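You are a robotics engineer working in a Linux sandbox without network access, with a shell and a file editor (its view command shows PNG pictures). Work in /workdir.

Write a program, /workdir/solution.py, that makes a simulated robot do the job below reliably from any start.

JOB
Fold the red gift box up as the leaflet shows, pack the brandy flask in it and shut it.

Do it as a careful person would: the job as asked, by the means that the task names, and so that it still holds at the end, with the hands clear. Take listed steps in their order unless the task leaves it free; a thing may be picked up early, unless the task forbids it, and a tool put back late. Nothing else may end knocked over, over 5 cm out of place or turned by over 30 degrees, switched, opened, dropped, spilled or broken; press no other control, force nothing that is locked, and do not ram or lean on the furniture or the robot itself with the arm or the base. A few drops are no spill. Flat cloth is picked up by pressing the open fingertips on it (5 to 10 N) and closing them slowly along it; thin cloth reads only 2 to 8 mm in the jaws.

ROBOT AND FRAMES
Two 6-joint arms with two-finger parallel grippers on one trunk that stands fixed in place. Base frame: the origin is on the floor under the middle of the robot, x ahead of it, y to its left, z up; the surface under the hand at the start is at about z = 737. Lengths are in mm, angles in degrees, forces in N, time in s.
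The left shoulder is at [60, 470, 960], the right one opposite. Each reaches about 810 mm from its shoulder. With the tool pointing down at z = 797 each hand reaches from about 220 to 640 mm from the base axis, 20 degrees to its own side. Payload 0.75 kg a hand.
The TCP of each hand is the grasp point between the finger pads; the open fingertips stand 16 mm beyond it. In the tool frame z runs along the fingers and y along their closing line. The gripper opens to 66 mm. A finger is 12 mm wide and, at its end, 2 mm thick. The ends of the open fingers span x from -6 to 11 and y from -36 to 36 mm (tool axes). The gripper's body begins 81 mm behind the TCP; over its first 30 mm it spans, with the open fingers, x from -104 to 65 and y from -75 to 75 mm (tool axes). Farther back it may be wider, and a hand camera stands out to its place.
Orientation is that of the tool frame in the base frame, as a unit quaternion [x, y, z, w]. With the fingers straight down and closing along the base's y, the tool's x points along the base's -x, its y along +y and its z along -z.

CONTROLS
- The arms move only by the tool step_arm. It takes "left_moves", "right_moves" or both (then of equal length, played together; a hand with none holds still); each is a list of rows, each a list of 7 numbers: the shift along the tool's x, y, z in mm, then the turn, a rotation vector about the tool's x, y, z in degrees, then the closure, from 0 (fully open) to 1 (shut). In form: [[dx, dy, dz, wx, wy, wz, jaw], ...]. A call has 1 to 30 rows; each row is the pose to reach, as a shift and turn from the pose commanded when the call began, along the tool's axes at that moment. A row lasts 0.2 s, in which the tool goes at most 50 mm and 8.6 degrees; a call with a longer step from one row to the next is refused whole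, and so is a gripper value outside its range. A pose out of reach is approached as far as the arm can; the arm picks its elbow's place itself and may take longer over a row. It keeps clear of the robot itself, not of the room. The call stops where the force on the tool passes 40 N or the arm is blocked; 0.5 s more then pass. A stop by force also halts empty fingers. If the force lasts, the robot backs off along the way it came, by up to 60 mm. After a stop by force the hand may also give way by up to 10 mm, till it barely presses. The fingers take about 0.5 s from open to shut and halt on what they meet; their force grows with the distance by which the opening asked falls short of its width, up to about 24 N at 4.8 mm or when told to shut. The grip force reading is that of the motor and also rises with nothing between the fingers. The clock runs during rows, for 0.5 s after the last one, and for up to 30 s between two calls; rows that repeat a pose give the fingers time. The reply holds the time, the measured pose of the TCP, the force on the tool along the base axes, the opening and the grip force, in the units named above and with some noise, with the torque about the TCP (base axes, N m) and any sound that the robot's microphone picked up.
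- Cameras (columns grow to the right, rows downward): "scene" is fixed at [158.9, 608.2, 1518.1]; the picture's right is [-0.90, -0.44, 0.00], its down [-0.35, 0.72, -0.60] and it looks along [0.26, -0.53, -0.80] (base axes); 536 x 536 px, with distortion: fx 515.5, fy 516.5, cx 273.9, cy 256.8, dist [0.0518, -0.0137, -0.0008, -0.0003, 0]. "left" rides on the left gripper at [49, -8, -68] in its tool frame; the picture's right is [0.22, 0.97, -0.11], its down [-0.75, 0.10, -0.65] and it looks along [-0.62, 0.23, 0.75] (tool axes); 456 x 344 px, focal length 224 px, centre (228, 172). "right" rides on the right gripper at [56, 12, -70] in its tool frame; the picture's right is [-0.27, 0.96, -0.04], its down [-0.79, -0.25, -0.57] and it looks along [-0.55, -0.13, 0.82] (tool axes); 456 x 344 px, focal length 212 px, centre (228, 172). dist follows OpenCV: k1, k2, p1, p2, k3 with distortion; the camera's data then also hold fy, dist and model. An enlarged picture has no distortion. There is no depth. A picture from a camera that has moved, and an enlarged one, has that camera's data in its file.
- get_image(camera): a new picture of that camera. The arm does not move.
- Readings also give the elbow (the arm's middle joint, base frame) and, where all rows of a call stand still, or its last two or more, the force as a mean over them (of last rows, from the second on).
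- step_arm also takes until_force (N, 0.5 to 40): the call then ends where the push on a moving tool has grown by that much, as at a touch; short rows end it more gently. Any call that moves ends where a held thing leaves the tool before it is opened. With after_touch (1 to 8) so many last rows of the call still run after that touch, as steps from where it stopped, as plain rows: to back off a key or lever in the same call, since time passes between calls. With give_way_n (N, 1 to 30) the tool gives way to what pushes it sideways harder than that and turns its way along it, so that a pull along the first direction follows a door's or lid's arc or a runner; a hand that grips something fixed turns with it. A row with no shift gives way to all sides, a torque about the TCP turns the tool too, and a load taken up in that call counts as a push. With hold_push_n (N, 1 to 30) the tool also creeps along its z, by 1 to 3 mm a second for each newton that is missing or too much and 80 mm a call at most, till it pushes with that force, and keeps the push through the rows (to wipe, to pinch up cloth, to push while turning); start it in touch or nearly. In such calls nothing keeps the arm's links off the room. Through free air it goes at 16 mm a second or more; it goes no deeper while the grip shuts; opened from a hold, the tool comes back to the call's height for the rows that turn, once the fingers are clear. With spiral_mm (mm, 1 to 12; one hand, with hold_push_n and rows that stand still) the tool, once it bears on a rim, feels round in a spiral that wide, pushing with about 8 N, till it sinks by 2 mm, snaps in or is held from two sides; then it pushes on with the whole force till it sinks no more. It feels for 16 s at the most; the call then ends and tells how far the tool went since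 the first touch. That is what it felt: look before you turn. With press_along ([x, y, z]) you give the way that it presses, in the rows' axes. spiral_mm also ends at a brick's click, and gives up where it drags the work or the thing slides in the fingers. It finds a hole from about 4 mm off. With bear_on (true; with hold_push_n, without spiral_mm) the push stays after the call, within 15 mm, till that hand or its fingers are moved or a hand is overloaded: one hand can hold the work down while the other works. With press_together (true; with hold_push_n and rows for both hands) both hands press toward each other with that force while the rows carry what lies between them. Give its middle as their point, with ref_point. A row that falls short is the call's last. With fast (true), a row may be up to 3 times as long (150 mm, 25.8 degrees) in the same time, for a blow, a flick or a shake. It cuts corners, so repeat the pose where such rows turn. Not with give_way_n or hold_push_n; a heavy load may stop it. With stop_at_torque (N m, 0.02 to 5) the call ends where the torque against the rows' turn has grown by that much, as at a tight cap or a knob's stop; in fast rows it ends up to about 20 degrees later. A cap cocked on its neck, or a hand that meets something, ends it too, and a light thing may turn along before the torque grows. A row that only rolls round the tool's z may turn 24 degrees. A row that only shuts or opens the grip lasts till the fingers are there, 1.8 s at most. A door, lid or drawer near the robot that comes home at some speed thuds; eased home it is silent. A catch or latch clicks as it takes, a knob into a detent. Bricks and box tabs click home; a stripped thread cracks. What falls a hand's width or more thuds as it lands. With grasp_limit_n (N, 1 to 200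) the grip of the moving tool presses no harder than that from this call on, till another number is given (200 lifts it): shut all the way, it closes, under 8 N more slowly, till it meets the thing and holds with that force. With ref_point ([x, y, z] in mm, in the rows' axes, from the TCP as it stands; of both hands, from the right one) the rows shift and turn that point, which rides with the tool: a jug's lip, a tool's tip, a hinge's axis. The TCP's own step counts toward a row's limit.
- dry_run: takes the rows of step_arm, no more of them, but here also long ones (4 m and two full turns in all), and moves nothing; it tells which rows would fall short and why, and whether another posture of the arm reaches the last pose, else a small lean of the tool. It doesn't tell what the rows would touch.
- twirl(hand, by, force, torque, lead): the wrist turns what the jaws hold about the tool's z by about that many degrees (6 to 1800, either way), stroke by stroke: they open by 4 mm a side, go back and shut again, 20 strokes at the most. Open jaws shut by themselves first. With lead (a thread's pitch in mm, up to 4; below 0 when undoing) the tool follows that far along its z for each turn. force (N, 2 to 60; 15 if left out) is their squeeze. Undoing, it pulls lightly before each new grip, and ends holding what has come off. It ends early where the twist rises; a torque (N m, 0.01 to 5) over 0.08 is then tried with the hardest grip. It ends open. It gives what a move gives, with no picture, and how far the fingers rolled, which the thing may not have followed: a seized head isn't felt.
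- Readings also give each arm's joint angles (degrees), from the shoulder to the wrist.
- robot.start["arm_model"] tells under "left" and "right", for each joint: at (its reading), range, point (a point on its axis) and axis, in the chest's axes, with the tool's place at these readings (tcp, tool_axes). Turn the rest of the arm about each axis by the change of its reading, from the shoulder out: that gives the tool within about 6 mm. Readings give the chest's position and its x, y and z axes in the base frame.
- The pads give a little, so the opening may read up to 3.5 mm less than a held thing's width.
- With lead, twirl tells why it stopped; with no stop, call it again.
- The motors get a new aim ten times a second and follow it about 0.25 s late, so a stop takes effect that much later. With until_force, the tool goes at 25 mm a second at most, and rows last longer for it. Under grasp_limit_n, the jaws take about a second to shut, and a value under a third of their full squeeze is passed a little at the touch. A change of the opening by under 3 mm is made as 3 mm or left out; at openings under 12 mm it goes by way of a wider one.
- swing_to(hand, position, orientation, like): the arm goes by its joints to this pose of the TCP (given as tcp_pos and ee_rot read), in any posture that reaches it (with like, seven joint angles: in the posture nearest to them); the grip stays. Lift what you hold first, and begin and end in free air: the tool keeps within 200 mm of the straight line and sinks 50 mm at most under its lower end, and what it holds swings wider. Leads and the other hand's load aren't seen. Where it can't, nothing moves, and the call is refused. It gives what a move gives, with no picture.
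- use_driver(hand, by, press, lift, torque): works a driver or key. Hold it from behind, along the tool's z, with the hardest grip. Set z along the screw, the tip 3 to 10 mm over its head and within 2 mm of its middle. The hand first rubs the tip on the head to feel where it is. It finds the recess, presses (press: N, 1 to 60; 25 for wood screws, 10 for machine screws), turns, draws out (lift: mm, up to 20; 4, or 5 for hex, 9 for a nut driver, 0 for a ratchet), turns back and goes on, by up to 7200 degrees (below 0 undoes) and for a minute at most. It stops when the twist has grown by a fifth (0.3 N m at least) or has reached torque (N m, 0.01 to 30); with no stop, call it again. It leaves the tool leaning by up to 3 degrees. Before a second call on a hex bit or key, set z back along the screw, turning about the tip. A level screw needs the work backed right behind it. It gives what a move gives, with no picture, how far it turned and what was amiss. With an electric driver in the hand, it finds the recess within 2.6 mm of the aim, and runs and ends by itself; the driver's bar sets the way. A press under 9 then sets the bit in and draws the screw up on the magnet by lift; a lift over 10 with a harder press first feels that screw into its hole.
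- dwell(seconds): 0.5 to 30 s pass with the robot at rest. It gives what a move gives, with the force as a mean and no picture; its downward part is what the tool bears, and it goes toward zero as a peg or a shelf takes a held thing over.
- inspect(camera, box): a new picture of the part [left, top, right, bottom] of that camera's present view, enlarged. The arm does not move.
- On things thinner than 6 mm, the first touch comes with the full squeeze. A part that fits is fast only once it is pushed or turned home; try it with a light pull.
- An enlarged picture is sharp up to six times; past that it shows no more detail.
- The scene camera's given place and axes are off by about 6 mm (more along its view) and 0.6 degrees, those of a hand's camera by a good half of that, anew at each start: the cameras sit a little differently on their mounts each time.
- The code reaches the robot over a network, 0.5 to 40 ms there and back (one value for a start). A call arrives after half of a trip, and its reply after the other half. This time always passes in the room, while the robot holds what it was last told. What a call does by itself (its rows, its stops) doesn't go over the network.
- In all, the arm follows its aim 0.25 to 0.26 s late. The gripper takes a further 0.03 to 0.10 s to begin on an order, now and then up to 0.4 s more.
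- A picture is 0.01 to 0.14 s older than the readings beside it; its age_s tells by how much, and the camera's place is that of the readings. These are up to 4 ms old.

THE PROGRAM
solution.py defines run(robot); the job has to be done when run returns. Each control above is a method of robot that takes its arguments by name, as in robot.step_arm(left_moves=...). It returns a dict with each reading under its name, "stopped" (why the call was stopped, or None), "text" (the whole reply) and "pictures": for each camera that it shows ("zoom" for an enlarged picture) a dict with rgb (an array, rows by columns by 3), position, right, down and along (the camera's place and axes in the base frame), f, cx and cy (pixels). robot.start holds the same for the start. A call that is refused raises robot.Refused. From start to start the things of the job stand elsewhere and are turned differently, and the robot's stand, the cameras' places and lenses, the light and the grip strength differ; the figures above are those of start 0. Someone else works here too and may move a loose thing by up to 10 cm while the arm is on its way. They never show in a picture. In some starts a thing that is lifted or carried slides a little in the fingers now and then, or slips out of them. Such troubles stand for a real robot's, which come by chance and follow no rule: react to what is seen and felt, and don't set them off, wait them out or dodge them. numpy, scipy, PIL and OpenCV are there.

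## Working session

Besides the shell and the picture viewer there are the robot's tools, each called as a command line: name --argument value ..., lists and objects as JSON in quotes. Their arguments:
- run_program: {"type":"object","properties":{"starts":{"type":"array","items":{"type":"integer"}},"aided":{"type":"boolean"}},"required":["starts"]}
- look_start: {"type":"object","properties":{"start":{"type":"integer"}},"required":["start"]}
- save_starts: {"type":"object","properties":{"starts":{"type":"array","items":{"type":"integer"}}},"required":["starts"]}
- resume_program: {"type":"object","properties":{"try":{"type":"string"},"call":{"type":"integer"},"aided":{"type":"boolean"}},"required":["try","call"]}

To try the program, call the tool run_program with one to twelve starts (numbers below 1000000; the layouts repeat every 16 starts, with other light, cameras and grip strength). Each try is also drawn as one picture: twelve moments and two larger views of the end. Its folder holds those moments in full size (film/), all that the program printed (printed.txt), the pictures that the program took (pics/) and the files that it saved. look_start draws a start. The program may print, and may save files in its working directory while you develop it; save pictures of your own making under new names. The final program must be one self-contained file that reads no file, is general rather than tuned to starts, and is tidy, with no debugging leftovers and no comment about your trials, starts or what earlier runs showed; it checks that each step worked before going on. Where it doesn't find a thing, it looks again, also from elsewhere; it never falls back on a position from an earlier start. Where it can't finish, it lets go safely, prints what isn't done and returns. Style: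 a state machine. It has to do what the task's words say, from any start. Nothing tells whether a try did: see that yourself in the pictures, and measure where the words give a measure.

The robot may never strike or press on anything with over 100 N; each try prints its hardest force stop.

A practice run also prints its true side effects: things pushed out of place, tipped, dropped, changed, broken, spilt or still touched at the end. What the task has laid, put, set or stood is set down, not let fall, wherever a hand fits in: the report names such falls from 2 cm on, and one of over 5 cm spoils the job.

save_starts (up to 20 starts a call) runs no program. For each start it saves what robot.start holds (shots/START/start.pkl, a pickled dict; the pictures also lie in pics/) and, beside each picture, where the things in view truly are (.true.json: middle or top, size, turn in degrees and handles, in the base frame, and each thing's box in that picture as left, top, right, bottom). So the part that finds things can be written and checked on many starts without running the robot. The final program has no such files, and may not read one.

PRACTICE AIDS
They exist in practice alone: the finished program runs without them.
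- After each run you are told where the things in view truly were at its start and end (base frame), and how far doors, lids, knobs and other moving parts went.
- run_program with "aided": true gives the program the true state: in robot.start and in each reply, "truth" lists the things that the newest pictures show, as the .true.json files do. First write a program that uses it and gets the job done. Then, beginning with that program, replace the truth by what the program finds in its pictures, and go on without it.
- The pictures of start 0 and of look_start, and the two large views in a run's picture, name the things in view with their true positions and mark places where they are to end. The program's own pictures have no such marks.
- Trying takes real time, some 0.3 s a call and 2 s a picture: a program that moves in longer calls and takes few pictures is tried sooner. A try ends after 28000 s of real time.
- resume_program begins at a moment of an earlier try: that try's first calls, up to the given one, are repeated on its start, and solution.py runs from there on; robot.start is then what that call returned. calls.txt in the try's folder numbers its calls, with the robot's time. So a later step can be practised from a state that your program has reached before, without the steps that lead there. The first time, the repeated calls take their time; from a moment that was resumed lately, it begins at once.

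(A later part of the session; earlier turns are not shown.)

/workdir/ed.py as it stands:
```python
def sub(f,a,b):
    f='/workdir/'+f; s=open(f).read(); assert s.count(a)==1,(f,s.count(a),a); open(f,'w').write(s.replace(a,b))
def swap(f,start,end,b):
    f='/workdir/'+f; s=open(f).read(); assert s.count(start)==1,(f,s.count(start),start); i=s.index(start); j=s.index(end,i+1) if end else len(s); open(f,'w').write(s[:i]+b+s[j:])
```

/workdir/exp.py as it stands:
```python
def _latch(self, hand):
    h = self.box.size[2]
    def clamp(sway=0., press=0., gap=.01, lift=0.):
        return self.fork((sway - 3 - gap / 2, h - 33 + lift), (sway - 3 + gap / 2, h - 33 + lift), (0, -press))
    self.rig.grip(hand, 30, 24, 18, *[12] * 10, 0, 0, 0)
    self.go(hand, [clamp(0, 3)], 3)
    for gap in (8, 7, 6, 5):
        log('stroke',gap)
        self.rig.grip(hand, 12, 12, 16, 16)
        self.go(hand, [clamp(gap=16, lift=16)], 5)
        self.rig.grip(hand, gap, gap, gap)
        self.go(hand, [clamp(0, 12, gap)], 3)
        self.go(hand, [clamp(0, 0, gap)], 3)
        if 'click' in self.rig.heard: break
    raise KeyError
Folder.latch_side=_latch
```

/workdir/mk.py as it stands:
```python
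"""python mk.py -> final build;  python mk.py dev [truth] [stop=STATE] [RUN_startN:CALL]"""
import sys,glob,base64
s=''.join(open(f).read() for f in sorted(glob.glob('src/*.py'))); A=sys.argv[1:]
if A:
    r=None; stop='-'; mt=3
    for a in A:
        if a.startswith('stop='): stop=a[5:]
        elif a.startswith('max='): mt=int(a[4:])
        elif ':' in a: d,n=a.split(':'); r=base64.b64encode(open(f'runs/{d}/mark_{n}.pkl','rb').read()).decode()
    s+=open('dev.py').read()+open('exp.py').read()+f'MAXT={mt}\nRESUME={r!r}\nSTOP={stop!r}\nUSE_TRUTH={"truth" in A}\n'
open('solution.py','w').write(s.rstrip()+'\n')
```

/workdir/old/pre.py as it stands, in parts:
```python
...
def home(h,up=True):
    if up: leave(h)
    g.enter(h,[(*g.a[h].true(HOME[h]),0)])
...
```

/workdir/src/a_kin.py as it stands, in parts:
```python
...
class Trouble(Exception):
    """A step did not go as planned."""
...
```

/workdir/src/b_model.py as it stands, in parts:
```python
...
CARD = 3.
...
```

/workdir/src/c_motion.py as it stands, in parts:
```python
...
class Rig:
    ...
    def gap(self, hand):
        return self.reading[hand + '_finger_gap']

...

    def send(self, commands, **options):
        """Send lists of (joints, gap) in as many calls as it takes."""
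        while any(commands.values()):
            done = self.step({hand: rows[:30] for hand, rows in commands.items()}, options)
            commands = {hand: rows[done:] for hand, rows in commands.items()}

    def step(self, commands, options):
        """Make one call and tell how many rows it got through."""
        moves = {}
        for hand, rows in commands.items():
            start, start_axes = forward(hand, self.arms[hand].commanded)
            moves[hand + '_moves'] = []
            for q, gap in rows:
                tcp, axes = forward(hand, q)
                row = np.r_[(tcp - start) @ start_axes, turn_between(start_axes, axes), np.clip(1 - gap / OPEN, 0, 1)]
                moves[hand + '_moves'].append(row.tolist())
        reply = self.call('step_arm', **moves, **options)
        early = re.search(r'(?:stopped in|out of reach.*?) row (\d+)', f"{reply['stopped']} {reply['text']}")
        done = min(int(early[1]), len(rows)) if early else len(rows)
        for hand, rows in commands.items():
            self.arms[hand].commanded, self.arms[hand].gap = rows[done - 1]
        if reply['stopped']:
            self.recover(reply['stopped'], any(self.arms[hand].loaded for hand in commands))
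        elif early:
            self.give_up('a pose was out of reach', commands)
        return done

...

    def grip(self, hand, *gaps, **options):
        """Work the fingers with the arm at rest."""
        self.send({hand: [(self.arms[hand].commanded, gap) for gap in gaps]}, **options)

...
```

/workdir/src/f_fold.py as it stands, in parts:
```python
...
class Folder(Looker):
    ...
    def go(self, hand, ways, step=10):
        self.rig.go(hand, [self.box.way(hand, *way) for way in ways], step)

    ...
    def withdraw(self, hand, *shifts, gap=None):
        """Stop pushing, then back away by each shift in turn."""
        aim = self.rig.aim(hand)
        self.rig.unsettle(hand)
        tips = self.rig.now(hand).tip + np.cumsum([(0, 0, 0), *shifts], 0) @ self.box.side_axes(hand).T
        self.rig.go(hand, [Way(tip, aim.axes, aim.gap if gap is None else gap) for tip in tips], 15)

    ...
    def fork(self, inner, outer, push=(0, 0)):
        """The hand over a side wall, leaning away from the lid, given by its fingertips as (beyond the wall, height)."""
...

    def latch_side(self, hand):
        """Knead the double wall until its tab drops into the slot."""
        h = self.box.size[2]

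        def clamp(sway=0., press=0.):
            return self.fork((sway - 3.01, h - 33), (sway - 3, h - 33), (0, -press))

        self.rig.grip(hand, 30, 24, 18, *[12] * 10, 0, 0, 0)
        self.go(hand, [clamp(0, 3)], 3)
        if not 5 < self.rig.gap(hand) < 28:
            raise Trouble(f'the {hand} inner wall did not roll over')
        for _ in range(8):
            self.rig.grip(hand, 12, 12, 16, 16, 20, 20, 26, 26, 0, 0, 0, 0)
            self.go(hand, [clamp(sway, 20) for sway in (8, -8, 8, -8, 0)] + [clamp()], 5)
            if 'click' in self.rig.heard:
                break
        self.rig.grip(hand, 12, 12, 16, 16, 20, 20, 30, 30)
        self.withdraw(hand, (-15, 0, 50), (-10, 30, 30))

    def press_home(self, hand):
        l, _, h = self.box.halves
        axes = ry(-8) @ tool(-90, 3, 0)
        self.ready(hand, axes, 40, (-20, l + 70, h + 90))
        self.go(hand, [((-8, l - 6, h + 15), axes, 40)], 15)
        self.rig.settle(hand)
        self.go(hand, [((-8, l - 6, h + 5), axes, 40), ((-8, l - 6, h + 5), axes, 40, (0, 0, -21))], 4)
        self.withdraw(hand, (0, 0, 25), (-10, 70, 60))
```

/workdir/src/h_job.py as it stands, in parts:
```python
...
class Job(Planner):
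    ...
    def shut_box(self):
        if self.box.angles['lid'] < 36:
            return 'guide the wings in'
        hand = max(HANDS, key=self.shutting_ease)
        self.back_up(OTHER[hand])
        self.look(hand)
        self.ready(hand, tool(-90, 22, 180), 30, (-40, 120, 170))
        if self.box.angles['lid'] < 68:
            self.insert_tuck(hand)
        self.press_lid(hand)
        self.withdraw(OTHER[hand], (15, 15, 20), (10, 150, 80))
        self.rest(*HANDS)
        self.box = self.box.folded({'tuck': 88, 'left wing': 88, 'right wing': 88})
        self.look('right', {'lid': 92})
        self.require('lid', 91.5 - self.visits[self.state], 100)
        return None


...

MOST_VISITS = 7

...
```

```bash
cd /workdir && d=$(ls -d runs/* | tail -1); echo $d; grep "latch\|stroke\|TEXT\|roll" $d/full.txt | sed -E 's/ t[0-9.]+ / /; s/_side//; s/ l -[45][0-9],[34][0-9],[0-9]+ g[0-9] F[0-9]+//' | cut -c1-100
```

```text
runs/079_start182
492 roll+3 [-1 0 0] r -17,77,45 g44 F9
493 roll+4 ri=101 ro=87 rt=52 [-1 0 0] r -6,85,13 g34 F4
494 _latch+4 ri=110 ro=90 rt=70 [1 2 0] r -2,90,12 g8 F8
495 _latch+5 [-0 0 -1] r -5,91,13 g8 F6
stroke 8
496 _latch+8 ri=105 [-0 0 -1] r -6,90,13 g16 F3
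497 _latch+9 rt=65 [-0 0 -1] r -6,90,28 g17 F11
498 _latch+10 ri=112 rt=68 [-0 0 -1] r -6,91,28 g9 F8
499 _latch+11 ri=103 rt=78 [-0 0 -1] r -5,91,11 g9 F11
500 _latch+12 [-0 -1 -1] r -7,92,11 g9 F3
stroke 7
501 _latch+8 [-0 -1 -1] r -4,91,14 g16 F7
502 _latch+9 [-0 -1 -1] r -5,92,27 g16 F12
503 _latch+10 [-0 -1 -1] r -5,92,28 g9 F8
  TEXT 504 ['heard: click']
504 _latch+11 [-0 -1 -1] r -3,92,18 g9 F22
505 _latch+12 [-0 -1 -1] r -3,92,17 g9 F11
['advance', 'g', 'fold', '_latch'] KeyError
```

```bash
cd /workdir && : > exp.py && cat > e.py <<'EOF'
from ed import *
swap('src/f_fold.py','    def latch_side(self, hand):','    def press_home(self, hand):','''    def clamp(self, sway=0., press=0., gap=.01, lift=0.):
        """The hand round a rolled side wall."""
        height = self.box.size[2] - 33 + lift
        return self.fork((sway - 3 - gap / 2, height), (sway - 3 + gap / 2, height), (0, -press))

    def knead_side(self, hand):
        """Rock the double wall in a firm grip, which draws the ears home."""
        self.rig.grip(hand, 12, 12, 16, 16, 20, 20, 26, 26, 0, 0, 0, 0)
        self.go(hand, [self.clamp(sway, 20) for sway in (8, -8, 8, -8, 0)] + [self.clamp()], 5)

    def stroke_side(self, hand):
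        """Slide down the double wall in a light grip, which takes the inner wall along."""
        light = 2.5 * CARD
        self.rig.grip(hand, 12, 12, 16, 16)
        self.go(hand, [self.clamp(gap=16, lift=11)], 5)
        self.rig.grip(hand, light, light, light)
        self.go(hand, [self.clamp(0, 10, light), self.clamp(0, 0, light)], 3)

    def latch_side(self, hand):
        """Work the double wall until its tab drops into the slot."""
        self.rig.grip(hand, 30, 24, 18, *[12] * 10, 0, 0, 0)
        self.go(hand, [self.clamp(0, 3)], 3)
        if not 5 < self.rig.gap(hand) < 28:
            raise Trouble(f'the {hand} inner wall did not roll over')
        for work in (self.knead_side, self.stroke_side) * 7:
            work(hand)
            if 'click' in self.rig.heard:
                break
        self.rig.grip(hand, 12, 12, 16, 16, 20, 20, 30, 30)
        self.withdraw(hand, (-15, 0, 50), (-10, 30, 30))

''')
sub('src/c_motion.py','def send(self, commands, **options):','def send(self, commands):')
sub('src/c_motion.py','for hand, rows in commands.items()}, options)','for hand, rows in commands.items()})')
sub('src/c_motion.py','def step(self, commands, options):','def step(self, commands):')
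sub('src/c_motion.py',"**moves, **options)","**moves)")
sub('src/c_motion.py','def grip(self, hand, *gaps, **options):','def grip(self, hand, *gaps):')
sub('src/c_motion.py','for gap in gaps]}, **options)','for gap in gaps]})')
EOF
python e.py; for s in 183 187 191; do echo == $s; grep "latch_side+8 \|TROUBLE\|click\|straddle_side+5\|kink_side+16" runs/078_start$s/full.txt | sed -E 's/ t[0-9.]+ / /; s/_side//; s/ [lr] -[45][0-9],[34][0-9],[0-9]+ g[0-9] F[0-9]+//; s/\[[^]]*\]//' | cut -c1-44 | tr '\n' '|'; done; grep -B3 -A3 TROUBLE runs/078_start189/full.txt | cut -c1-120
```

```text
== 183
317 kink+16 rbe=83 ri=6 ro=17 rt=81  r -15,1|329 latch+8  r -7,80,18 g29 F4|  TROUBLE 329  the right inner wall did not |369 latch+8  r -7,80,20 g30 F6|  TROUBLE 369  the right inner wall did not |408 latch+8  r -8,81,18 g28 F5|  TROUBLE 408  the right inner wall did not |448 latch+8 rfe=90 ri=123 rt=55  r -5,87,16 |  TEXT 456 |498 kink+16 li=9 lt=78  l -14,170,125 g66 F9|510 latch+8 li=108 lt=72  l -4,90,16 g8 F9|  TEXT 511 |== 187
284 kink+16 rbe=79 ri=9 ro=16 rt=80  r -14,1|296 latch+8  r -6,84,18 g28 F6|  TROUBLE 296  the right inner wall did not |335 latch+8  r -6,83,18 g28 F6|  TROUBLE 335  the right inner wall did not |374 latch+8 rt=42  r -7,86,16 g23 F5|  TROUBLE 400  the right side wall did not c|437 kink+16 li=4 lo=17 lt=80  l -15,173,122 |451 latch+8  l -2,92,14 g8 F6|  TEXT 455 |499 latch+8  r -3,92,13 g8 F5|  TEXT 507 |== 191
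284 kink+16 ri=9 ro=17 rt=77  r -13,166,116 |296 latch+8  r -5,79,21 g32 F10|  TROUBLE 296  the right inner wall did not |335 latch+8 back=71  r -9,82,15 g28 F7|  TEXT 349 |390 kink+16 li=7 lo=16 lt=78  l -14,167,118 |402 latch+8  l -5,90,13 g8 F6|  TEXT 403 |95 carry_flask+1 [0 0 0] t0 r 33,350,26 g53 F9
  TEXT 96 ['stopped in row 5 (right hand): the held thing left the tool; the commanded pose is now the measured one']
96 carry_flask+1 [0 0 0] t0 r 76,380,27 g0 F1
  TROUBLE 96 ['clear_table', 'move_flask_aside', 'carry_flask', 'go'] stopped in row 5 (right hand): the held thing left
98 set_flask_down+6 [0 0 0] t0 r 76,380,27 g66 F1
101 withdraw+5 [0 0 0] t0 r 77,380,26 g66 F9
102 lift_off+7 [0 0 0] t0 r 77,382,185 g66 F4
```

```bash
cd /workdir && cat > e.py <<'EOF'
from ed import *
sub('src/f_fold.py','''        if not 5 < self.rig.gap(hand) < 28:
            raise Trouble(f'the {hand} inner wall did not roll over')
        for work in (self.knead_side, self.stroke_side) * 7:
            work(hand)
            if 'click' in self.rig.heard:
                break
        self.rig.grip(hand, 12, 12, 16, 16, 20, 20, 30, 30)
''','''        for _ in range(8):
            self.knead_side(hand)
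            if self.rig.gap(hand) < 13:
                self.stroke_side(hand)
            if 'click' in self.rig.heard or not 5 < self.rig.gap(hand) < 30:
                break
        self.rig.grip(hand, 12, 12, 16, 16, 20, 20, *[self.rig.gap(hand) + 21] * 2)
''')
sub('src/h_job.py',"91.5 - self.visits[self.state], 100)","max(91.5 - self.visits[self.state], 87), 100)")
sub('src/h_job.py',"MOST_VISITS = 7","MOST_VISITS = 9")
EOF
python e.py; python fake.py 1 6 | cut -c1-150; python mk.py; rm -rf old/src_080; cp -r src old/src_080; python -m pyflakes solution.py; wc -l solution.py; sed -n 1,60p solution.py
```

```text
1  [335.   0.] park r0,-15 e30 [ 520. -340.] pe18 | tip_lid.lreach=2 5s
6  [375.  15.] park r40,-15 e18 [ 560. -340.] nudge l at [169. 119.] by 150 [386.  88.] -3 pe16 | twist_wing.rreach=1 tip_lid.lreach=-15 insert_tuck.r
2015 solution.py
"""Fold the gift box, pack the flask and shut the lid.

Lengths are in mm, angles in degrees, forces in N.  The box frame has X toward the lid,
Y to the left and its origin on the table under the middle of the box's floor.
"""
import re
from collections import namedtuple
from contextlib import suppress
from functools import lru_cache, partial
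from itertools import product

import cv2
import numpy as np
from scipy.ndimage import distance_transform_edt
from scipy.spatial import ConvexHull
from scipy.spatial.distance import cdist
from scipy.spatial.transform import Rotation

HANDS = ('left', 'right')
SIDE = {'left': 1, 'right': -1}
OTHER = {'left': 'right', 'right': 'left'}
UP = np.array([0., 0., 1.])


class Trouble(Exception):
    """A step did not go as planned."""


# ---------------------------------------------------------------- geometry

def cos(angle):
    return np.cos(np.radians(angle))


def sin(angle):
    return np.sin(np.radians(angle))


def atan2(y, x):
    return np.degrees(np.arctan2(y, x))


def acos(x):
    return np.degrees(np.arccos(np.clip(x, -1, 1)))


def wrap(angle, period=360):
    return (np.asarray(angle) + period / 2) % period - period / 2


def norm(v):
    return np.linalg.norm(v, axis=-1)


def rx(angle):
    c, s = cos(angle), sin(angle)
    return np.array([[1, 0, 0], [0, c, -s], [0, s, c]])
def ry(angle):
python3.13: No module named pyflakes
```

run_program --starts '[192,193,195,197,198,199,200,202,203,204,206,207]'

```text
start 192: the program ran to its end; ended at 1215 s after 552 calls; force stops 0; side effects: none; picture: runs/080_start192/film.png
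truly, at the start (base frame, mm): red gift box middle [340.0, 188.0, 739.0], turned -91.0 degrees; brandy flask middle [429.0, -128.0, 750.0], turned 159.0 degrees; red gift box inside top [344.0, 188.0, 740.0], turned -91.0 degrees; red gift box left outer wall middle [342.0, 309.0, 739.0], turned to -0.0 degrees (shut 90.0, open 0.0); red gift box left wall top middle [343.0, 338.0, 739.0], turned to -0.0 degrees (shut 90.0, open 0.0); red gift box left back ear middle [420.0, 302.0, 739.0], turned to 0.0 degrees (shut 90.0, open 0.0); red gift box left inner wall middle [343.0, 366.0, 739.0], turned to 0.0 degrees (shut 90.0, open 0.0); red gift box right inner wall middle [337.0, 9.0, 739.0], turned to 0.0 degrees (shut 90.0, open 0.0); red gift box right wall top middle [337.0, 37.0, 739.0], turned to -0.0 degrees (shut 90.0, open 0.0); red gift box left front ear middle [265.0, 304.0, 739.0], turned to -0.0 degrees (shut 90.0, open 0.0); red gift box left lid wing middle [500.0, 288.0, 739.0], turned to 0.0 degrees (shut 90.0, open 0.0); red gift box right front ear middle [260.0, 74.0, 739.0], turned to -0.0 degrees (shut 90.0, open 0.0); red gift box right outer wall middle [338.0, 66.0, 739.0], turned to -0.0 degrees (shut 90.0, open 0.0); red gift box back wall middle [419.0, 186.0, 739.0], turned to -0.0 degrees (shut 90.0, open 0.0); red gift box front wall middle [261.0, 189.0, 739.0], turned to 0.0 degrees (shut 90.0, open 0.0); red gift box lid middle [497.0, 185.0, 739.0], turned to -0.0 degrees (shut 90.0, open 0.0)
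truly, at the end (base frame, mm): red gift box middle [336.0, 25.0, 739.0], turned -79.0 degrees; brandy flask middle [339.0, 21.0, 753.0], turned -79.0 degrees; red gift box inside top [340.0, 26.0, 740.0], turned -79.0 degrees; red gift box right wall top middle [354.0, -66.0, 790.0], turned to 89.5 degrees (shut 90.0, open 0.0); red gift box right front ear middle [324.0, -72.0, 763.0], turned to 89.4 degrees (shut 90.0, open 0.0); red gift box right outer wall middle [355.0, -69.0, 765.0], turned to 89.4 degrees (shut 90.0, open 0.0)
truly, parts that move: red gift box left outer wall turns from 90 (shut) to 0 (open) degrees: -0 at the start, -7.6 to 90.5 on the way, 89.5 at the end; red gift box left wall top turns from 90 (shut) to 0 (open) degrees: -0 at the start, -0.2 to 130.4 on the way, 94.6 at the end; red gift box left back ear turns from 90 (shut) to 0 (open) degrees: 0 at the start, -3.6 to 149.7 on the way, 89.5 at the end; red gift box left inner wall turns from 90 (shut) to 0 (open) degrees: 0 at the start, 0 to 108.2 on the way, 84.6 at the end; red gift box right inner wall turns from 90 (shut) to 0 (open) degrees: 0 at the start, -0.1 to 123.4 on the way, 89.7 at the end; red gift box right wall top turns from 90 (shut) to 0 (open) degrees: -0 at the start, -2.2 to 124.6 on the way, 89.5 at the end; red gift box left front ear turns from 90 (shut) to 0 (open) degrees: -0 at the start, -0 to 156.1 on the way, 89.4 at the end; red gift box left lid wing turns from 90 (shut) to 0 (open) degrees: 0 at the start, -1.4 to 112.2 on the way, 88.7 at the end
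The flask is packed and the box is shut.

start 193: the program ran to its end; ended at 1389 s after 625 calls; force stops 0; side effects: none; picture: runs/080_start193/film.png
truly, at the start (base frame, mm): red gift box middle [386.0, -28.0, 744.0], turned -104.0 degrees; brandy flask middle [417.0, -240.0, 755.0], turned -163.0 degrees; red gift box inside top [390.0, -29.0, 745.0], turned -104.0 degrees; red gift box left front ear middle [345.0, 97.0, 744.0], turned to -0.0 degrees (shut 90.0, open 0.0); red gift box left outer wall middle [414.0, 85.0, 744.0], turned to -0.0 degrees (shut 90.0, open 0.0); red gift box front wall middle [317.0, -11.0, 744.0], turned to 0.0 degrees (shut 90.0, open 0.0); red gift box left wall top middle [420.0, 110.0, 744.0], turned to 0.0 degrees (shut 90.0, open 0.0); red gift box left inner wall middle [426.0, 134.0, 744.0], turned to 0.0 degrees (shut 90.0, open 0.0); red gift box left back ear middle [481.0, 63.0, 744.0], turned to 0.0 degrees (shut 90.0, open 0.0); red gift box back wall middle [456.0, -46.0, 744.0], turned to -0.0 degrees (shut 90.0, open 0.0); red gift box right inner wall middle [346.0, -191.0, 744.0], turned to 0.0 degrees (shut 90.0, open 0.0); red gift box right front ear middle [291.0, -120.0, 744.0], turned to -0.0 degrees (shut 90.0, open 0.0); red gift box right back ear middle [427.0, -154.0, 744.0], turned to 0.0 degrees (shut 90.0, open 0.0); red gift box right wall top middle [352.0, -167.0, 744.0], turned to 0.0 degrees (shut 90.0, open 0.0); red gift box left lid wing middle [548.0, 33.0, 744.0], turned to 0.0 degrees (shut 90.0, open 0.0); red gift box right lid wing middle [500.0, -158.0, 744.0], turned to 0.0 degrees (shut 90.0, open 0.0)
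truly, at the end (base frame, mm): red gift box middle [335.0, 48.0, 744.0], turned -81.0 degrees; brandy flask middle [336.0, 43.0, 758.0], turned 98.0 degrees; red gift box inside top [338.0, 48.0, 745.0], turned -81.0 degrees; red gift box right wall top middle [349.0, -42.0, 788.0], turned to 94.2 degrees (shut 90.0, open 0.0)
truly, parts that move: red gift box left front ear turns from 90 (shut) to 0 (open) degrees: -0 at the start, -0 to 124.7 on the way, 89.4 at the end; red gift box left outer wall turns from 90 (shut) to 0 (open) degrees: -0 at the start, -3.8 to 90.5 on the way, 89.4 at the end; red gift box front wall turns from 90 (shut) to 0 (open) degrees: 0 at the start, 0 to 91.1 on the way, 88.9 at the end; red gift box left wall top turns from 90 (shut) to 0 (open) degrees: 0 at the start, 0 to 125.9 on the way, 94.6 at the end; red gift box left inner wall turns from 90 (shut) to 0 (open) degrees: 0 at the start, 0 to 108.8 on the way, 84.5 at the end; red gift box left back ear turns from 90 (shut) to 0 (open) degrees: 0 at the start, -4.3 to 147.9 on the way, 89.4 at the end; red gift box back wall turns from 90 (shut) to 0 (open) degrees: -0 at the start, -0 to 137.4 on the way, 91.6 at the end; red gift box right inner wall turns from 90 (shut) to 0 (open) degrees: 0 at the start, 0 to 117.9 on the way, 84.9 at the end
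The flask is packed and the box is shut.

start 195: the program ran to its end; ended at 1269 s after 582 calls; force stops 0; side effects: none; picture: runs/080_start195/film.png
truly, at the start (base frame, mm): red gift box middle [276.0, 203.0, 743.0], turned -75.0 degrees; brandy flask middle [449.0, 6.0, 754.0], turned 12.0 degrees; red gift box inside top [280.0, 204.0, 745.0], turned -75.0 degrees; red gift box right inner wall middle [322.0, 35.0, 743.0], turned to -0.0 degrees (shut 90.0, open 0.0); red gift box right wall top middle [314.0, 63.0, 743.0], turned to -0.0 degrees (shut 90.0, open 0.0); red gift box right outer wall middle [306.0, 92.0, 743.0], turned to -0.0 degrees (shut 90.0, open 0.0); red gift box right front ear middle [228.0, 78.0, 743.0], turned to -0.0 degrees (shut 90.0, open 0.0); red gift box right back ear middle [381.0, 120.0, 743.0], turned to 0.0 degrees (shut 90.0, open 0.0); red gift box front wall middle [199.0, 182.0, 743.0], turned to 0.0 degrees (shut 90.0, open 0.0); red gift box back wall middle [354.0, 225.0, 743.0], turned to -0.0 degrees (shut 90.0, open 0.0); red gift box right lid wing middle [456.0, 153.0, 743.0], turned to 0.0 degrees (shut 90.0, open 0.0); red gift box left lid wing middle [405.0, 339.0, 743.0], turned to 0.0 degrees (shut 90.0, open 0.0); red gift box left back ear middle [323.0, 328.0, 743.0], turned to 0.0 degrees (shut 90.0, open 0.0); red gift box left inner wall middle [229.0, 372.0, 743.0], turned to -0.0 degrees (shut 90.0, open 0.0); red gift box left wall top middle [237.0, 343.0, 743.0], turned to -0.0 degrees (shut 90.0, open 0.0); red gift box lid middle [429.0, 246.0, 743.0], turned to -0.0 degrees (shut 90.0, open 0.0)
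truly, at the end (base frame, mm): red gift box middle [340.0, 21.0, 743.0], turned -75.0 degrees; red gift box right wall top middle [363.0, -60.0, 797.0], turned to 89.6 degrees (shut 90.0, open 0.0); red gift box right front ear middle [333.0, -69.0, 769.0], turned to 89.4 degrees (shut 90.0, open 0.0); red gift box right outer wall middle [364.0, -64.0, 770.0], turned to 89.5 degrees (shut 90.0, open 0.0)
truly, parts that move: red gift box right inner wall turns from 90 (shut) to 0 (open) degrees: -0 at the start, -0.7 to 122.6 on the way, 89.7 at the end; red gift box right wall top turns from 90 (shut) to 0 (open) degrees: -0 at the start, -0.8 to 125.8 on the way, 89.6 at the end; red gift box right outer wall turns from 90 (shut) to 0 (open) degrees: -0 at the start, -7.9 to 90.5 on the way, 89.5 at the end; red gift box right front ear turns from 90 (shut) to 0 (open) degrees: -0 at the start, -0 to 156.7 on the way, 89.4 at the end; red gift box right back ear turns from 90 (shut) to 0 (open) degrees: 0 at the start, -3.6 to 158.2 on the way, 89.5 at the end; red gift box front wall turns from 90 (shut) to 0 (open) degrees: 0 at the start, 0 to 91.1 on the way, 89 at the end; red gift box back wall turns from 90 (shut) to 0 (open) degrees: -0 at the start, -0.1 to 137 on the way, 91.4 at the end; red gift box right lid wing turns from 90 (shut) to 0 (open) degrees: 0 at the start, -5.3 to 107.1 on the way, 88.8 at the end
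The flask is packed and the box is shut.

start 197: the program ran to its end; ended at 1363 s after 627 calls; force stops 1, the hardest at 40 N; side effects: none; picture: runs/080_start197/film.png
truly, at the start (base frame, mm): red gift box middle [345.0, 131.0, 749.0], turned -54.0 degrees; brandy flask middle [611.0, -40.0, 760.0], turned -65.0 degrees; red gift box inside top [348.0, 133.0, 751.0], turned -54.0 degrees; red gift box right front ear middle [351.0, 1.0, 749.0], turned to -0.0 degrees (shut 90.0, open 0.0); red gift box right wall top middle [426.0, 20.0, 749.0], turned to 0.0 degrees (shut 90.0, open 0.0); red gift box right inner wall middle [441.0, 0.0, 749.0], turned to 0.0 degrees (shut 90.0, open 0.0); red gift box right outer wall middle [411.0, 41.0, 749.0], turned to -0.0 degrees (shut 90.0, open 0.0); red gift box front wall middle [286.0, 88.0, 749.0], turned to 0.0 degrees (shut 90.0, open 0.0); red gift box left lid wing middle [407.0, 293.0, 749.0], turned to 0.0 degrees (shut 90.0, open 0.0); red gift box left back ear middle [339.0, 261.0, 749.0], turned to 0.0 degrees (shut 90.0, open 0.0); red gift box right back ear middle [467.0, 87.0, 749.0], turned to 0.0 degrees (shut 90.0, open 0.0); red gift box lid middle [462.0, 217.0, 749.0], turned to -0.0 degrees (shut 90.0, open 0.0); red gift box left wall top middle [263.0, 242.0, 749.0], turned to 0.0 degrees (shut 90.0, open 0.0); red gift box left outer wall middle [278.0, 222.0, 749.0], turned to -0.0 degrees (shut 90.0, open 0.0); red gift box left inner wall middle [248.0, 263.0, 749.0], turned to 0.0 degrees (shut 90.0, open 0.0); red gift box back wall middle [404.0, 175.0, 749.0], turned to -0.0 degrees (shut 90.0, open 0.0)
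truly, at the end (base frame, mm): red gift box middle [327.0, 19.0, 749.0], turned -72.0 degrees; red gift box inside top [331.0, 20.0, 751.0], turned -72.0 degrees; red gift box right wall top middle [354.0, -64.0, 794.0], turned to 92.2 degrees (shut 90.0, open 0.0); red gift box right front ear middle [326.0, -73.0, 771.0], turned to 89.4 degrees (shut 90.0, open 0.0); red gift box right outer wall middle [355.0, -67.0, 772.0], turned to 89.4 degrees (shut 90.0, open 0.0); red gift box right inner wall middle [352.0, -60.0, 772.0], turned to 87.1 degrees (shut 90.0, open 0.0); red gift box right lid wing middle [352.0, -56.0, 776.0], turned to 88.3 degrees (shut 90.0, open 0.0)
truly, parts that move: red gift box right front ear turns from 90 (shut) to 0 (open) degrees: -0 at the start, -0 to 157.4 on the way, 89.4 at the end; red gift box right wall top turns from 90 (shut) to 0 (open) degrees: 0 at the start, -3.3 to 134.5 on the way, 92.2 at the end; red gift box right inner wall turns from 90 (shut) to 0 (open) degrees: 0 at the start, 0 to 124.6 on the way, 87.1 at the end; red gift box right outer wall turns from 90 (shut) to 0 (open) degrees: -0 at the start, -4.9 to 90.7 on the way, 89.4 at the end; red gift box front wall turns from 90 (shut) to 0 (open) degrees: 0 at the start, 0 to 91.6 on the way, 89.1 at the end; red gift box left lid wing turns from 90 (shut) to 0 (open) degrees: 0 at the start, -6.8 to 107.4 on the way, 88.4 at the end; red gift box left back ear turns from 90 (shut) to 0 (open) degrees: 0 at the start, -5.1 to 150.2 on the way, 89.4 at the end; red gift box right back ear turns from 90 (shut) to 0 (open) degrees: 0 at the start, -5.1 to 146.2 on the way, 89.4 at the end
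fetch the blank: stopped in row 3 (left hand): the force on the tool passed its limit at 40 N (the readings are from after the stop); the commanded pose is now the measured one
The flask is packed and the box is shut.

start 198: the program ran to its end; ended at 1270 s after 583 calls; force stops 0; side effects: none; picture: runs/080_start198/film.png
truly, at the start (base frame, mm): red gift box middle [430.0, 172.0, 734.0], turned -68.0 degrees; brandy flask middle [504.0, -69.0, 745.0], turned 79.0 degrees; red gift box inside top [434.0, 174.0, 736.0], turned -68.0 degrees; red gift box left front ear middle [322.0, 250.0, 734.0], turned to -0.0 degrees (shut 90.0, open 0.0); red gift box left outer wall middle [387.0, 282.0, 734.0], turned to -0.0 degrees (shut 90.0, open 0.0); red gift box front wall middle [362.0, 146.0, 734.0], turned to 0.0 degrees (shut 90.0, open 0.0); red gift box left wall top middle [377.0, 307.0, 734.0], turned to 0.0 degrees (shut 90.0, open 0.0); red gift box left inner wall middle [368.0, 331.0, 734.0], turned to 0.0 degrees (shut 90.0, open 0.0); red gift box left back ear middle [456.0, 303.0, 734.0], turned to 0.0 degrees (shut 90.0, open 0.0); red gift box back wall middle [499.0, 200.0, 734.0], turned to -0.0 degrees (shut 90.0, open 0.0); red gift box right front ear middle [405.0, 41.0, 734.0], turned to -0.0 degrees (shut 90.0, open 0.0); red gift box left lid wing middle [530.0, 319.0, 734.0], turned to 0.0 degrees (shut 90.0, open 0.0); red gift box right outer wall middle [474.0, 63.0, 734.0], turned to -0.0 degrees (shut 90.0, open 0.0); red gift box lid middle [565.0, 226.0, 734.0], turned to -0.0 degrees (shut 90.0, open 0.0); red gift box right back ear middle [539.0, 94.0, 734.0], turned to 0.0 degrees (shut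 90.0, open 0.0); red gift box right wall top middle [484.0, 38.0, 734.0], turned to 0.0 degrees (shut 90.0, open 0.0)
truly, at the end (base frame, mm): red gift box middle [352.0, 30.0, 734.0], turned -75.0 degrees; red gift box inside top [356.0, 31.0, 736.0], turned -75.0 degrees; red gift box right wall top middle [376.0, -58.0, 781.0], turned to 94.4 degrees (shut 90.0, open 0.0)
truly, parts that move: red gift box left front ear turns from 90 (shut) to 0 (open) degrees: -0 at the start, -0 to 160 on the way, 89.4 at the end; red gift box left outer wall turns from 90 (shut) to 0 (open) degrees: -0 at the start, -9.4 to 90.5 on the way, 89.4 at the end; red gift box front wall turns from 90 (shut) to 0 (open) degrees: 0 at the start, 0 to 91.4 on the way, 89 at the end; red gift box left wall top turns from 90 (shut) to 0 (open) degrees: 0 at the start, 0 to 139.4 on the way, 95 at the end; red gift box left inner wall turns from 90 (shut) to 0 (open) degrees: 0 at the start, -0.8 to 94 on the way, 84.1 at the end; red gift box left back ear turns from 90 (shut) to 0 (open) degrees: 0 at the start, -3.9 to 150.3 on the way, 89.4 at the end; red gift box back wall turns from 90 (shut) to 0 (open) degrees: -0 at the start, -0 to 137.2 on the way, 91.5 at the end; red gift box right front ear turns from 90 (shut) to 0 (open) degrees: -0 at the start, -0 to 158.9 on the way, 89.4 at the end
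The flask is packed and the box is shut.

start 199: the program ran to its end; ended at 1515 s after 652 calls; force stops 0; side effects: none; picture: runs/080_start199/film.png
truly, at the start (base frame, mm): red gift box middle [256.0, 6.0, 746.0], turned -129.0 degrees; brandy flask middle [244.0, -251.0, 757.0], turned -52.0 degrees; red gift box inside top [259.0, 4.0, 747.0], turned -129.0 degrees; red gift box left outer wall middle [330.0, 96.0, 746.0], turned to -0.0 degrees (shut 90.0, open 0.0); red gift box left wall top middle [348.0, 118.0, 746.0], turned to 0.0 degrees (shut 90.0, open 0.0); red gift box left back ear middle [380.0, 46.0, 746.0], turned to 0.0 degrees (shut 90.0, open 0.0); red gift box left inner wall middle [365.0, 138.0, 746.0], turned to 0.0 degrees (shut 90.0, open 0.0); red gift box left front ear middle [271.0, 136.0, 746.0], turned to -0.0 degrees (shut 90.0, open 0.0); red gift box right lid wing middle [304.0, -161.0, 746.0], turned to 0.0 degrees (shut 90.0, open 0.0); red gift box tuck flap middle [417.0, -127.0, 746.0], turned to -0.0 degrees (shut 90.0, open 0.0); red gift box back wall middle [312.0, -40.0, 746.0], turned to -0.0 degrees (shut 90.0, open 0.0); red gift box left lid wing middle [429.0, -9.0, 746.0], turned to 0.0 degrees (shut 90.0, open 0.0); red gift box front wall middle [201.0, 51.0, 746.0], turned to 0.0 degrees (shut 90.0, open 0.0); red gift box lid middle [366.0, -84.0, 746.0], turned to -0.0 degrees (shut 90.0, open 0.0); red gift box right back ear middle [241.0, -124.0, 746.0], turned to 0.0 degrees (shut 90.0, open 0.0); red gift box right outer wall middle [182.0, -85.0, 746.0], turned to -0.0 degrees (shut 90.0, open 0.0)
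truly, at the end (base frame, mm): red gift box middle [332.0, 37.0, 746.0], turned -80.0 degrees; brandy flask middle [332.0, 33.0, 760.0], turned -80.0 degrees; red gift box inside top [335.0, 38.0, 747.0], turned -80.0 degrees; red gift box right wall top middle [346.0, -51.0, 794.0], turned to 94.1 degrees (shut 90.0, open 0.0)
truly, parts that move: red gift box left outer wall turns from 90 (shut) to 0 (open) degrees: -0 at the start, -5.1 to 90.5 on the way, 89.5 at the end; red gift box left wall top turns from 90 (shut) to 0 (open) degrees: 0 at the start, 0 to 127.1 on the way, 94.3 at the end; red gift box left back ear turns from 90 (shut) to 0 (open) degrees: 0 at the start, -3.7 to 149.4 on the way, 89.4 at the end; red gift box left inner wall turns from 90 (shut) to 0 (open) degrees: 0 at the start, -0.7 to 109.3 on the way, 85.9 at the end; red gift box left front ear turns from 90 (shut) to 0 (open) degrees: -0 at the start, -0 to 158.9 on the way, 89.4 at the end; red gift box right lid wing turns from 90 (shut) to 0 (open) degrees: 0 at the start, -1.2 to 106 on the way, 88.6 at the end; red gift box tuck flap turns from 90 (shut) to 0 (open) degrees: -0 at the start, -0 to 123.4 on the way, 88.1 at the end; red gift box back wall turns from 90 (shut) to 0 (open) degrees: -0 at the start, -0 to 137.1 on the way, 91.5 at the end
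fold the left ears: the left front ear crease stands at 67 degrees
The flask is packed and the box is shut.

start 200: the program ran to its end; ended at 1221 s after 562 calls; force stops 0; side effects: none; picture: runs/080_start200/film.png
truly, at the start (base frame, mm): red gift box middle [257.0, 127.0, 740.0], turned -81.0 degrees; brandy flask middle [360.0, -132.0, 751.0], turned -105.0 degrees; red gift box inside top [261.0, 128.0, 742.0], turned -81.0 degrees; red gift box right wall top middle [281.0, -20.0, 740.0], turned to -0.0 degrees (shut 90.0, open 0.0); red gift box right inner wall middle [285.0, -47.0, 740.0], turned to 0.0 degrees (shut 90.0, open 0.0); red gift box right outer wall middle [276.0, 9.0, 740.0], turned to -0.0 degrees (shut 90.0, open 0.0); red gift box right back ear middle [351.0, 28.0, 740.0], turned to 0.0 degrees (shut 90.0, open 0.0); red gift box right front ear middle [199.0, 3.0, 740.0], turned to -0.0 degrees (shut 90.0, open 0.0); red gift box right lid wing middle [428.0, 53.0, 740.0], turned to 0.0 degrees (shut 90.0, open 0.0); red gift box back wall middle [334.0, 140.0, 740.0], turned to -0.0 degrees (shut 90.0, open 0.0); red gift box left back ear middle [314.0, 251.0, 740.0], turned to 0.0 degrees (shut 90.0, open 0.0); red gift box left lid wing middle [395.0, 252.0, 740.0], turned to 0.0 degrees (shut 90.0, open 0.0); red gift box lid middle [411.0, 152.0, 740.0], turned to -0.0 degrees (shut 90.0, open 0.0); red gift box left outer wall middle [237.0, 245.0, 740.0], turned to -0.0 degrees (shut 90.0, open 0.0); red gift box left wall top middle [232.0, 273.0, 740.0], turned to -0.0 degrees (shut 90.0, open 0.0); red gift box left inner wall middle [228.0, 301.0, 740.0], turned to 0.0 degrees (shut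 90.0, open 0.0)
truly, at the end (base frame, mm): red gift box middle [335.0, 18.0, 740.0], turned -81.0 degrees; brandy flask middle [336.0, 13.0, 754.0], turned -81.0 degrees; red gift box inside top [339.0, 19.0, 742.0], turned -81.0 degrees; red gift box right wall top middle [348.0, -71.0, 791.0], turned to 94.2 degrees (shut 90.0, open 0.0); red gift box right front ear middle [318.0, -76.0, 765.0], turned to 89.4 degrees (shut 90.0, open 0.0); red gift box right outer wall middle [349.0, -75.0, 766.0], turned to 89.5 degrees (shut 90.0, open 0.0); red gift box right lid wing middle [347.0, -64.0, 770.0], turned to 88.4 degrees (shut 90.0, open 0.0); red gift box right inner wall middle [348.0, -68.0, 766.0], turned to 85.3 degrees (shut 90.0, open 0.0); red gift box right back ear middle [377.0, -67.0, 764.0], turned to 89.5 degrees (shut 90.0, open 0.0)
truly, parts that move: red gift box right wall top turns from 90 (shut) to 0 (open) degrees: -0 at the start, -0.2 to 133 on the way, 94.2 at the end; red gift box right inner wall turns from 90 (shut) to 0 (open) degrees: 0 at the start, -0.7 to 123.1 on the way, 85.3 at the end; red gift box right outer wall turns from 90 (shut) to 0 (open) degrees: -0 at the start, -6.2 to 90.5 on the way, 89.5 at the end; red gift box right back ear turns from 90 (shut) to 0 (open) degrees: 0 at the start, -3.7 to 149.5 on the way, 89.5 at the end; red gift box right front ear turns from 90 (shut) to 0 (open) degrees: -0 at the start, -0 to 155.8 on the way, 89.4 at the end; red gift box right lid wing turns from 90 (shut) to 0 (open) degrees: 0 at the start, 0 to 106.6 on the way, 88.4 at the end; red gift box back wall turns from 90 (shut) to 0 (open) degrees: -0 at the start, -0 to 137.1 on the way, 91.4 at the end; red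 gift box left back ear turns from 90 (shut) to 0 (open) degrees: 0 at the start, -3.7 to 149.6 on the way, 89.5 at the end
The flask is packed and the box is shut.

start 202: the program ran to its end; ended at 1357 s after 616 calls; force stops 0; side effects: none; picture: runs/080_start202/film.png
truly, at the start (base frame, mm): red gift box middle [320.0, 106.0, 735.0], turned -48.0 degrees; brandy flask middle [334.0, -264.0, 746.0], turned 29.0 degrees; red gift box inside top [323.0, 108.0, 736.0], turned -48.0 degrees; red gift box right front ear middle [338.0, -25.0, 735.0], turned to -0.0 degrees (shut 90.0, open 0.0); red gift box right inner wall middle [432.0, -17.0, 735.0], turned to 0.0 degrees (shut 90.0, open 0.0); red gift box right wall top middle [415.0, 2.0, 735.0], turned to 0.0 degrees (shut 90.0, open 0.0); red gift box right outer wall middle [396.0, 22.0, 735.0], turned to -0.0 degrees (shut 90.0, open 0.0); red gift box back wall middle [377.0, 157.0, 735.0], turned to -0.0 degrees (shut 90.0, open 0.0); red gift box lid middle [432.0, 208.0, 735.0], turned to -0.0 degrees (shut 90.0, open 0.0); red gift box left back ear middle [303.0, 236.0, 735.0], turned to 0.0 degrees (shut 90.0, open 0.0); red gift box left lid wing middle [369.0, 278.0, 735.0], turned to 0.0 degrees (shut 90.0, open 0.0); red gift box left outer wall middle [244.0, 189.0, 735.0], turned to -0.0 degrees (shut 90.0, open 0.0); red gift box tuck flap middle [485.0, 256.0, 735.0], turned to -0.0 degrees (shut 90.0, open 0.0); red gift box right lid wing middle [497.0, 139.0, 735.0], turned to 0.0 degrees (shut 90.0, open 0.0); red gift box left wall top middle [226.0, 209.0, 735.0], turned to 0.0 degrees (shut 90.0, open 0.0); red gift box right back ear middle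 [449.0, 76.0, 735.0], turned to 0.0 degrees (shut 90.0, open 0.0)
truly, at the end (base frame, mm): red gift box middle [337.0, 33.0, 735.0], turned -73.0 degrees; red gift box inside top [341.0, 35.0, 736.0], turned -73.0 degrees
truly, parts that move: red gift box right front ear turns from 90 (shut) to 0 (open) degrees: -0 at the start, -0 to 156.9 on the way, 89.4 at the end; red gift box right inner wall turns from 90 (shut) to 0 (open) degrees: 0 at the start, 0 to 123.2 on the way, 85.1 at the end; red gift box right wall top turns from 90 (shut) to 0 (open) degrees: 0 at the start, -3.6 to 133.4 on the way, 94.1 at the end; red gift box right outer wall turns from 90 (shut) to 0 (open) degrees: -0 at the start, -6.6 to 90.6 on the way, 89.4 at the end; red gift box back wall turns from 90 (shut) to 0 (open) degrees: -0 at the start, -0 to 137.1 on the way, 91.3 at the end; red gift box lid turns from 90 (shut) to 0 (open) degrees: -0 at the start, -56.5 to 91.3 on the way, 91.3 at the end; red gift box left back ear turns from 90 (shut) to 0 (open) degrees: 0 at the start, -3.8 to 146.8 on the way, 89.5 at the end; red gift box left lid wing turns from 90 (shut) to 0 (open) degrees: 0 at the start, 0 to 120.7 on the way, 88.5 at the end
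fold the tuck: the tuck crease stands at 3 degrees
The flask is packed and the box is shut.

start 203: the program ran to its end; ended at 1348 s after 618 calls; force stops 0; side effects: none; picture: runs/080_start203/film.png
truly, at the start (base frame, mm): red gift box middle [348.0, 141.0, 746.0], turned -94.0 degrees; brandy flask middle [360.0, -122.0, 757.0], turned 92.0 degrees; red gift box inside top [351.0, 141.0, 747.0], turned -94.0 degrees; red gift box left inner wall middle [361.0, 315.0, 746.0], turned to 0.0 degrees (shut 90.0, open 0.0); red gift box left wall top middle [359.0, 289.0, 746.0], turned to 0.0 degrees (shut 90.0, open 0.0); red gift box left back ear middle [426.0, 249.0, 746.0], turned to 0.0 degrees (shut 90.0, open 0.0); red gift box left outer wall middle [357.0, 261.0, 746.0], turned to -0.0 degrees (shut 90.0, open 0.0); red gift box left lid wing middle [495.0, 232.0, 746.0], turned to 0.0 degrees (shut 90.0, open 0.0); red gift box left front ear middle [288.0, 260.0, 746.0], turned to -0.0 degrees (shut 90.0, open 0.0); red gift box back wall middle [418.0, 136.0, 746.0], turned to -0.0 degrees (shut 90.0, open 0.0); red gift box lid middle [486.0, 130.0, 746.0], turned to -0.0 degrees (shut 90.0, open 0.0); red gift box right inner wall middle [334.0, -33.0, 746.0], turned to 0.0 degrees (shut 90.0, open 0.0); red gift box front wall middle [278.0, 146.0, 746.0], turned to 0.0 degrees (shut 90.0, open 0.0); red gift box right wall top middle [336.0, -6.0, 746.0], turned to 0.0 degrees (shut 90.0, open 0.0); red gift box right front ear middle [270.0, 33.0, 746.0], turned to -0.0 degrees (shut 90.0, open 0.0); red gift box right outer wall middle [339.0, 21.0, 746.0], turned to -0.0 degrees (shut 90.0, open 0.0)
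truly, at the end (base frame, mm): red gift box middle [309.0, 95.0, 746.0], turned -94.0 degrees; red gift box inside top [312.0, 95.0, 747.0], turned -94.0 degrees
truly, parts that move: red gift box left inner wall turns from 90 (shut) to 0 (open) degrees: 0 at the start, -0.5 to 110.1 on the way, 84.9 at the end; red gift box left wall top turns from 90 (shut) to 0 (open) degrees: 0 at the start, -0.2 to 137.6 on the way, 94.2 at the end; red gift box left back ear turns from 90 (shut) to 0 (open) degrees: 0 at the start, -4.9 to 147.9 on the way, 89.4 at the end; red gift box left outer wall turns from 90 (shut) to 0 (open) degrees: -0 at the start, -9.9 to 90.5 on the way, 89.4 at the end; red gift box left lid wing turns from 90 (shut) to 0 (open) degrees: 0 at the start, 0 to 132.3 on the way, 88.6 at the end; red gift box left front ear turns from 90 (shut) to 0 (open) degrees: -0 at the start, -0 to 162.8 on the way, 89.4 at the end; red gift box back wall turns from 90 (shut) to 0 (open) degrees: -0 at the start, -0 to 137.9 on the way, 91.6 at the end; red gift box lid turns from 90 (shut) to 0 (open) degrees: -0 at the start, -56.1 to 91.4 on the way, 91.4 at the end
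guide the wings in: the right hand cannot reach [292.  -3. 821.]
The flask is packed and the box is shut.

start 204: the program ran to its end; ended at 1229 s after 564 calls; force stops 0; side effects: none; picture: runs/080_start204/film.png
truly, at the start (base frame, mm): red gift box middle [405.0, 160.0, 737.0], turned -65.0 degrees; brandy flask middle [466.0, -223.0, 748.0], turned -19.0 degrees; red gift box inside top [408.0, 161.0, 738.0], turned -65.0 degrees; red gift box right front ear middle [379.0, 28.0, 737.0], turned to -0.0 degrees (shut 90.0, open 0.0); red gift box right inner wall middle [478.0, 0.0, 737.0], turned to -0.0 degrees (shut 90.0, open 0.0); red gift box right wall top middle [466.0, 26.0, 737.0], turned to -0.0 degrees (shut 90.0, open 0.0); red gift box left outer wall middle [356.0, 266.0, 737.0], turned to -0.0 degrees (shut 90.0, open 0.0); red gift box left wall top middle [344.0, 293.0, 737.0], turned to -0.0 degrees (shut 90.0, open 0.0); red gift box left front ear middle [288.0, 226.0, 737.0], turned to -0.0 degrees (shut 90.0, open 0.0); red gift box left inner wall middle [332.0, 319.0, 737.0], turned to -0.0 degrees (shut 90.0, open 0.0); red gift box right outer wall middle [453.0, 54.0, 737.0], turned to -0.0 degrees (shut 90.0, open 0.0); red gift box left back ear middle [430.0, 291.0, 737.0], turned to 0.0 degrees (shut 90.0, open 0.0); red gift box front wall middle [333.0, 127.0, 737.0], turned to 0.0 degrees (shut 90.0, open 0.0); red gift box back wall middle [477.0, 193.0, 737.0], turned to -0.0 degrees (shut 90.0, open 0.0); red gift box left lid wing middle [508.0, 314.0, 737.0], turned to 0.0 degrees (shut 90.0, open 0.0); red gift box right back ear middle [521.0, 93.0, 737.0], turned to 0.0 degrees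 (shut 90.0, open 0.0)
truly, at the end (base frame, mm): red gift box middle [333.0, 17.0, 737.0], turned -77.0 degrees; red gift box inside top [337.0, 18.0, 738.0], turned -77.0 degrees; red gift box right wall top middle [353.0, -67.0, 790.0], turned to 93.9 degrees (shut 90.0, open 0.0); red gift box right front ear middle [323.0, -74.0, 762.0], turned to 89.4 degrees (shut 90.0, open 0.0); red gift box right outer wall middle [353.0, -71.0, 764.0], turned to 89.5 degrees (shut 90.0, open 0.0)
truly, parts that move: red gift box right front ear turns from 90 (shut) to 0 (open) degrees: -0 at the start, -0 to 151.4 on the way, 89.4 at the end; red gift box right inner wall turns from 90 (shut) to 0 (open) degrees: -0 at the start, -0 to 123.7 on the way, 85.4 at the end; red gift box right wall top turns from 90 (shut) to 0 (open) degrees: -0 at the start, -2.8 to 131.4 on the way, 93.9 at the end; red gift box left outer wall turns from 90 (shut) to 0 (open) degrees: -0 at the start, -5.1 to 90.4 on the way, 89.5 at the end; red gift box left wall top turns from 90 (shut) to 0 (open) degrees: -0 at the start, -2.3 to 124.3 on the way, 92.7 at the end; red gift box left front ear turns from 90 (shut) to 0 (open) degrees: -0 at the start, -0 to 152.7 on the way, 89.4 at the end; red gift box left inner wall turns from 90 (shut) to 0 (open) degrees: -0 at the start, -0 to 109.7 on the way, 86.5 at the end; red gift box right outer wall turns from 90 (shut) to 0 (open) degrees: -0 at the start, -5.5 to 90.6 on the way, 89.5 at the end
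The flask is packed and the box is shut.

start 206: the program ran to its end; ended at 1245 s after 558 calls; force stops 0; side effects: none; picture: runs/080_start206/film.png
truly, at the start (base frame, mm): red gift box middle [366.0, 102.0, 748.0], turned -89.0 degrees; brandy flask middle [475.0, -140.0, 759.0], turned 167.0 degrees; red gift box inside top [370.0, 102.0, 749.0], turned -89.0 degrees; red gift box right inner wall middle [370.0, -78.0, 748.0], turned to 0.0 degrees (shut 90.0, open 0.0); red gift box right wall top middle [369.0, -49.0, 748.0], turned to -0.0 degrees (shut 90.0, open 0.0); red gift box right outer wall middle [368.0, -19.0, 748.0], turned to -0.0 degrees (shut 90.0, open 0.0); red gift box right front ear middle [290.0, -13.0, 748.0], turned to -0.0 degrees (shut 90.0, open 0.0); red gift box left outer wall middle [363.0, 223.0, 748.0], turned to -0.0 degrees (shut 90.0, open 0.0); red gift box left wall top middle [363.0, 253.0, 748.0], turned to -0.0 degrees (shut 90.0, open 0.0); red gift box left back ear middle [442.0, 218.0, 748.0], turned to 0.0 degrees (shut 90.0, open 0.0); red gift box left inner wall middle [362.0, 283.0, 748.0], turned to -0.0 degrees (shut 90.0, open 0.0); red gift box left front ear middle [285.0, 214.0, 748.0], turned to -0.0 degrees (shut 90.0, open 0.0); red gift box right back ear middle [447.0, -10.0, 748.0], turned to 0.0 degrees (shut 90.0, open 0.0); red gift box back wall middle [446.0, 104.0, 748.0], turned to -0.0 degrees (shut 90.0, open 0.0); red gift box left lid wing middle [523.0, 208.0, 748.0], turned to 0.0 degrees (shut 90.0, open 0.0); red gift box front wall middle [286.0, 101.0, 748.0], turned to 0.0 degrees (shut 90.0, open 0.0)
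truly, at the end (base frame, mm): red gift box middle [348.0, 19.0, 748.0], turned -76.0 degrees; brandy flask middle [349.0, 16.0, 762.0], turned -77.0 degrees; red gift box inside top [352.0, 20.0, 749.0], turned -76.0 degrees; red gift box right wall top middle [370.0, -70.0, 801.0], turned to 93.7 degrees (shut 90.0, open 0.0); red gift box right front ear middle [340.0, -77.0, 773.0], turned to 89.4 degrees (shut 90.0, open 0.0); red gift box right outer wall middle [370.0, -73.0, 775.0], turned to 89.5 degrees (shut 90.0, open 0.0); red gift box right lid wing middle [368.0, -62.0, 779.0], turned to 88.8 degrees (shut 90.0, open 0.0); red gift box right inner wall middle [369.0, -66.0, 775.0], turned to 85.6 degrees (shut 90.0, open 0.0)
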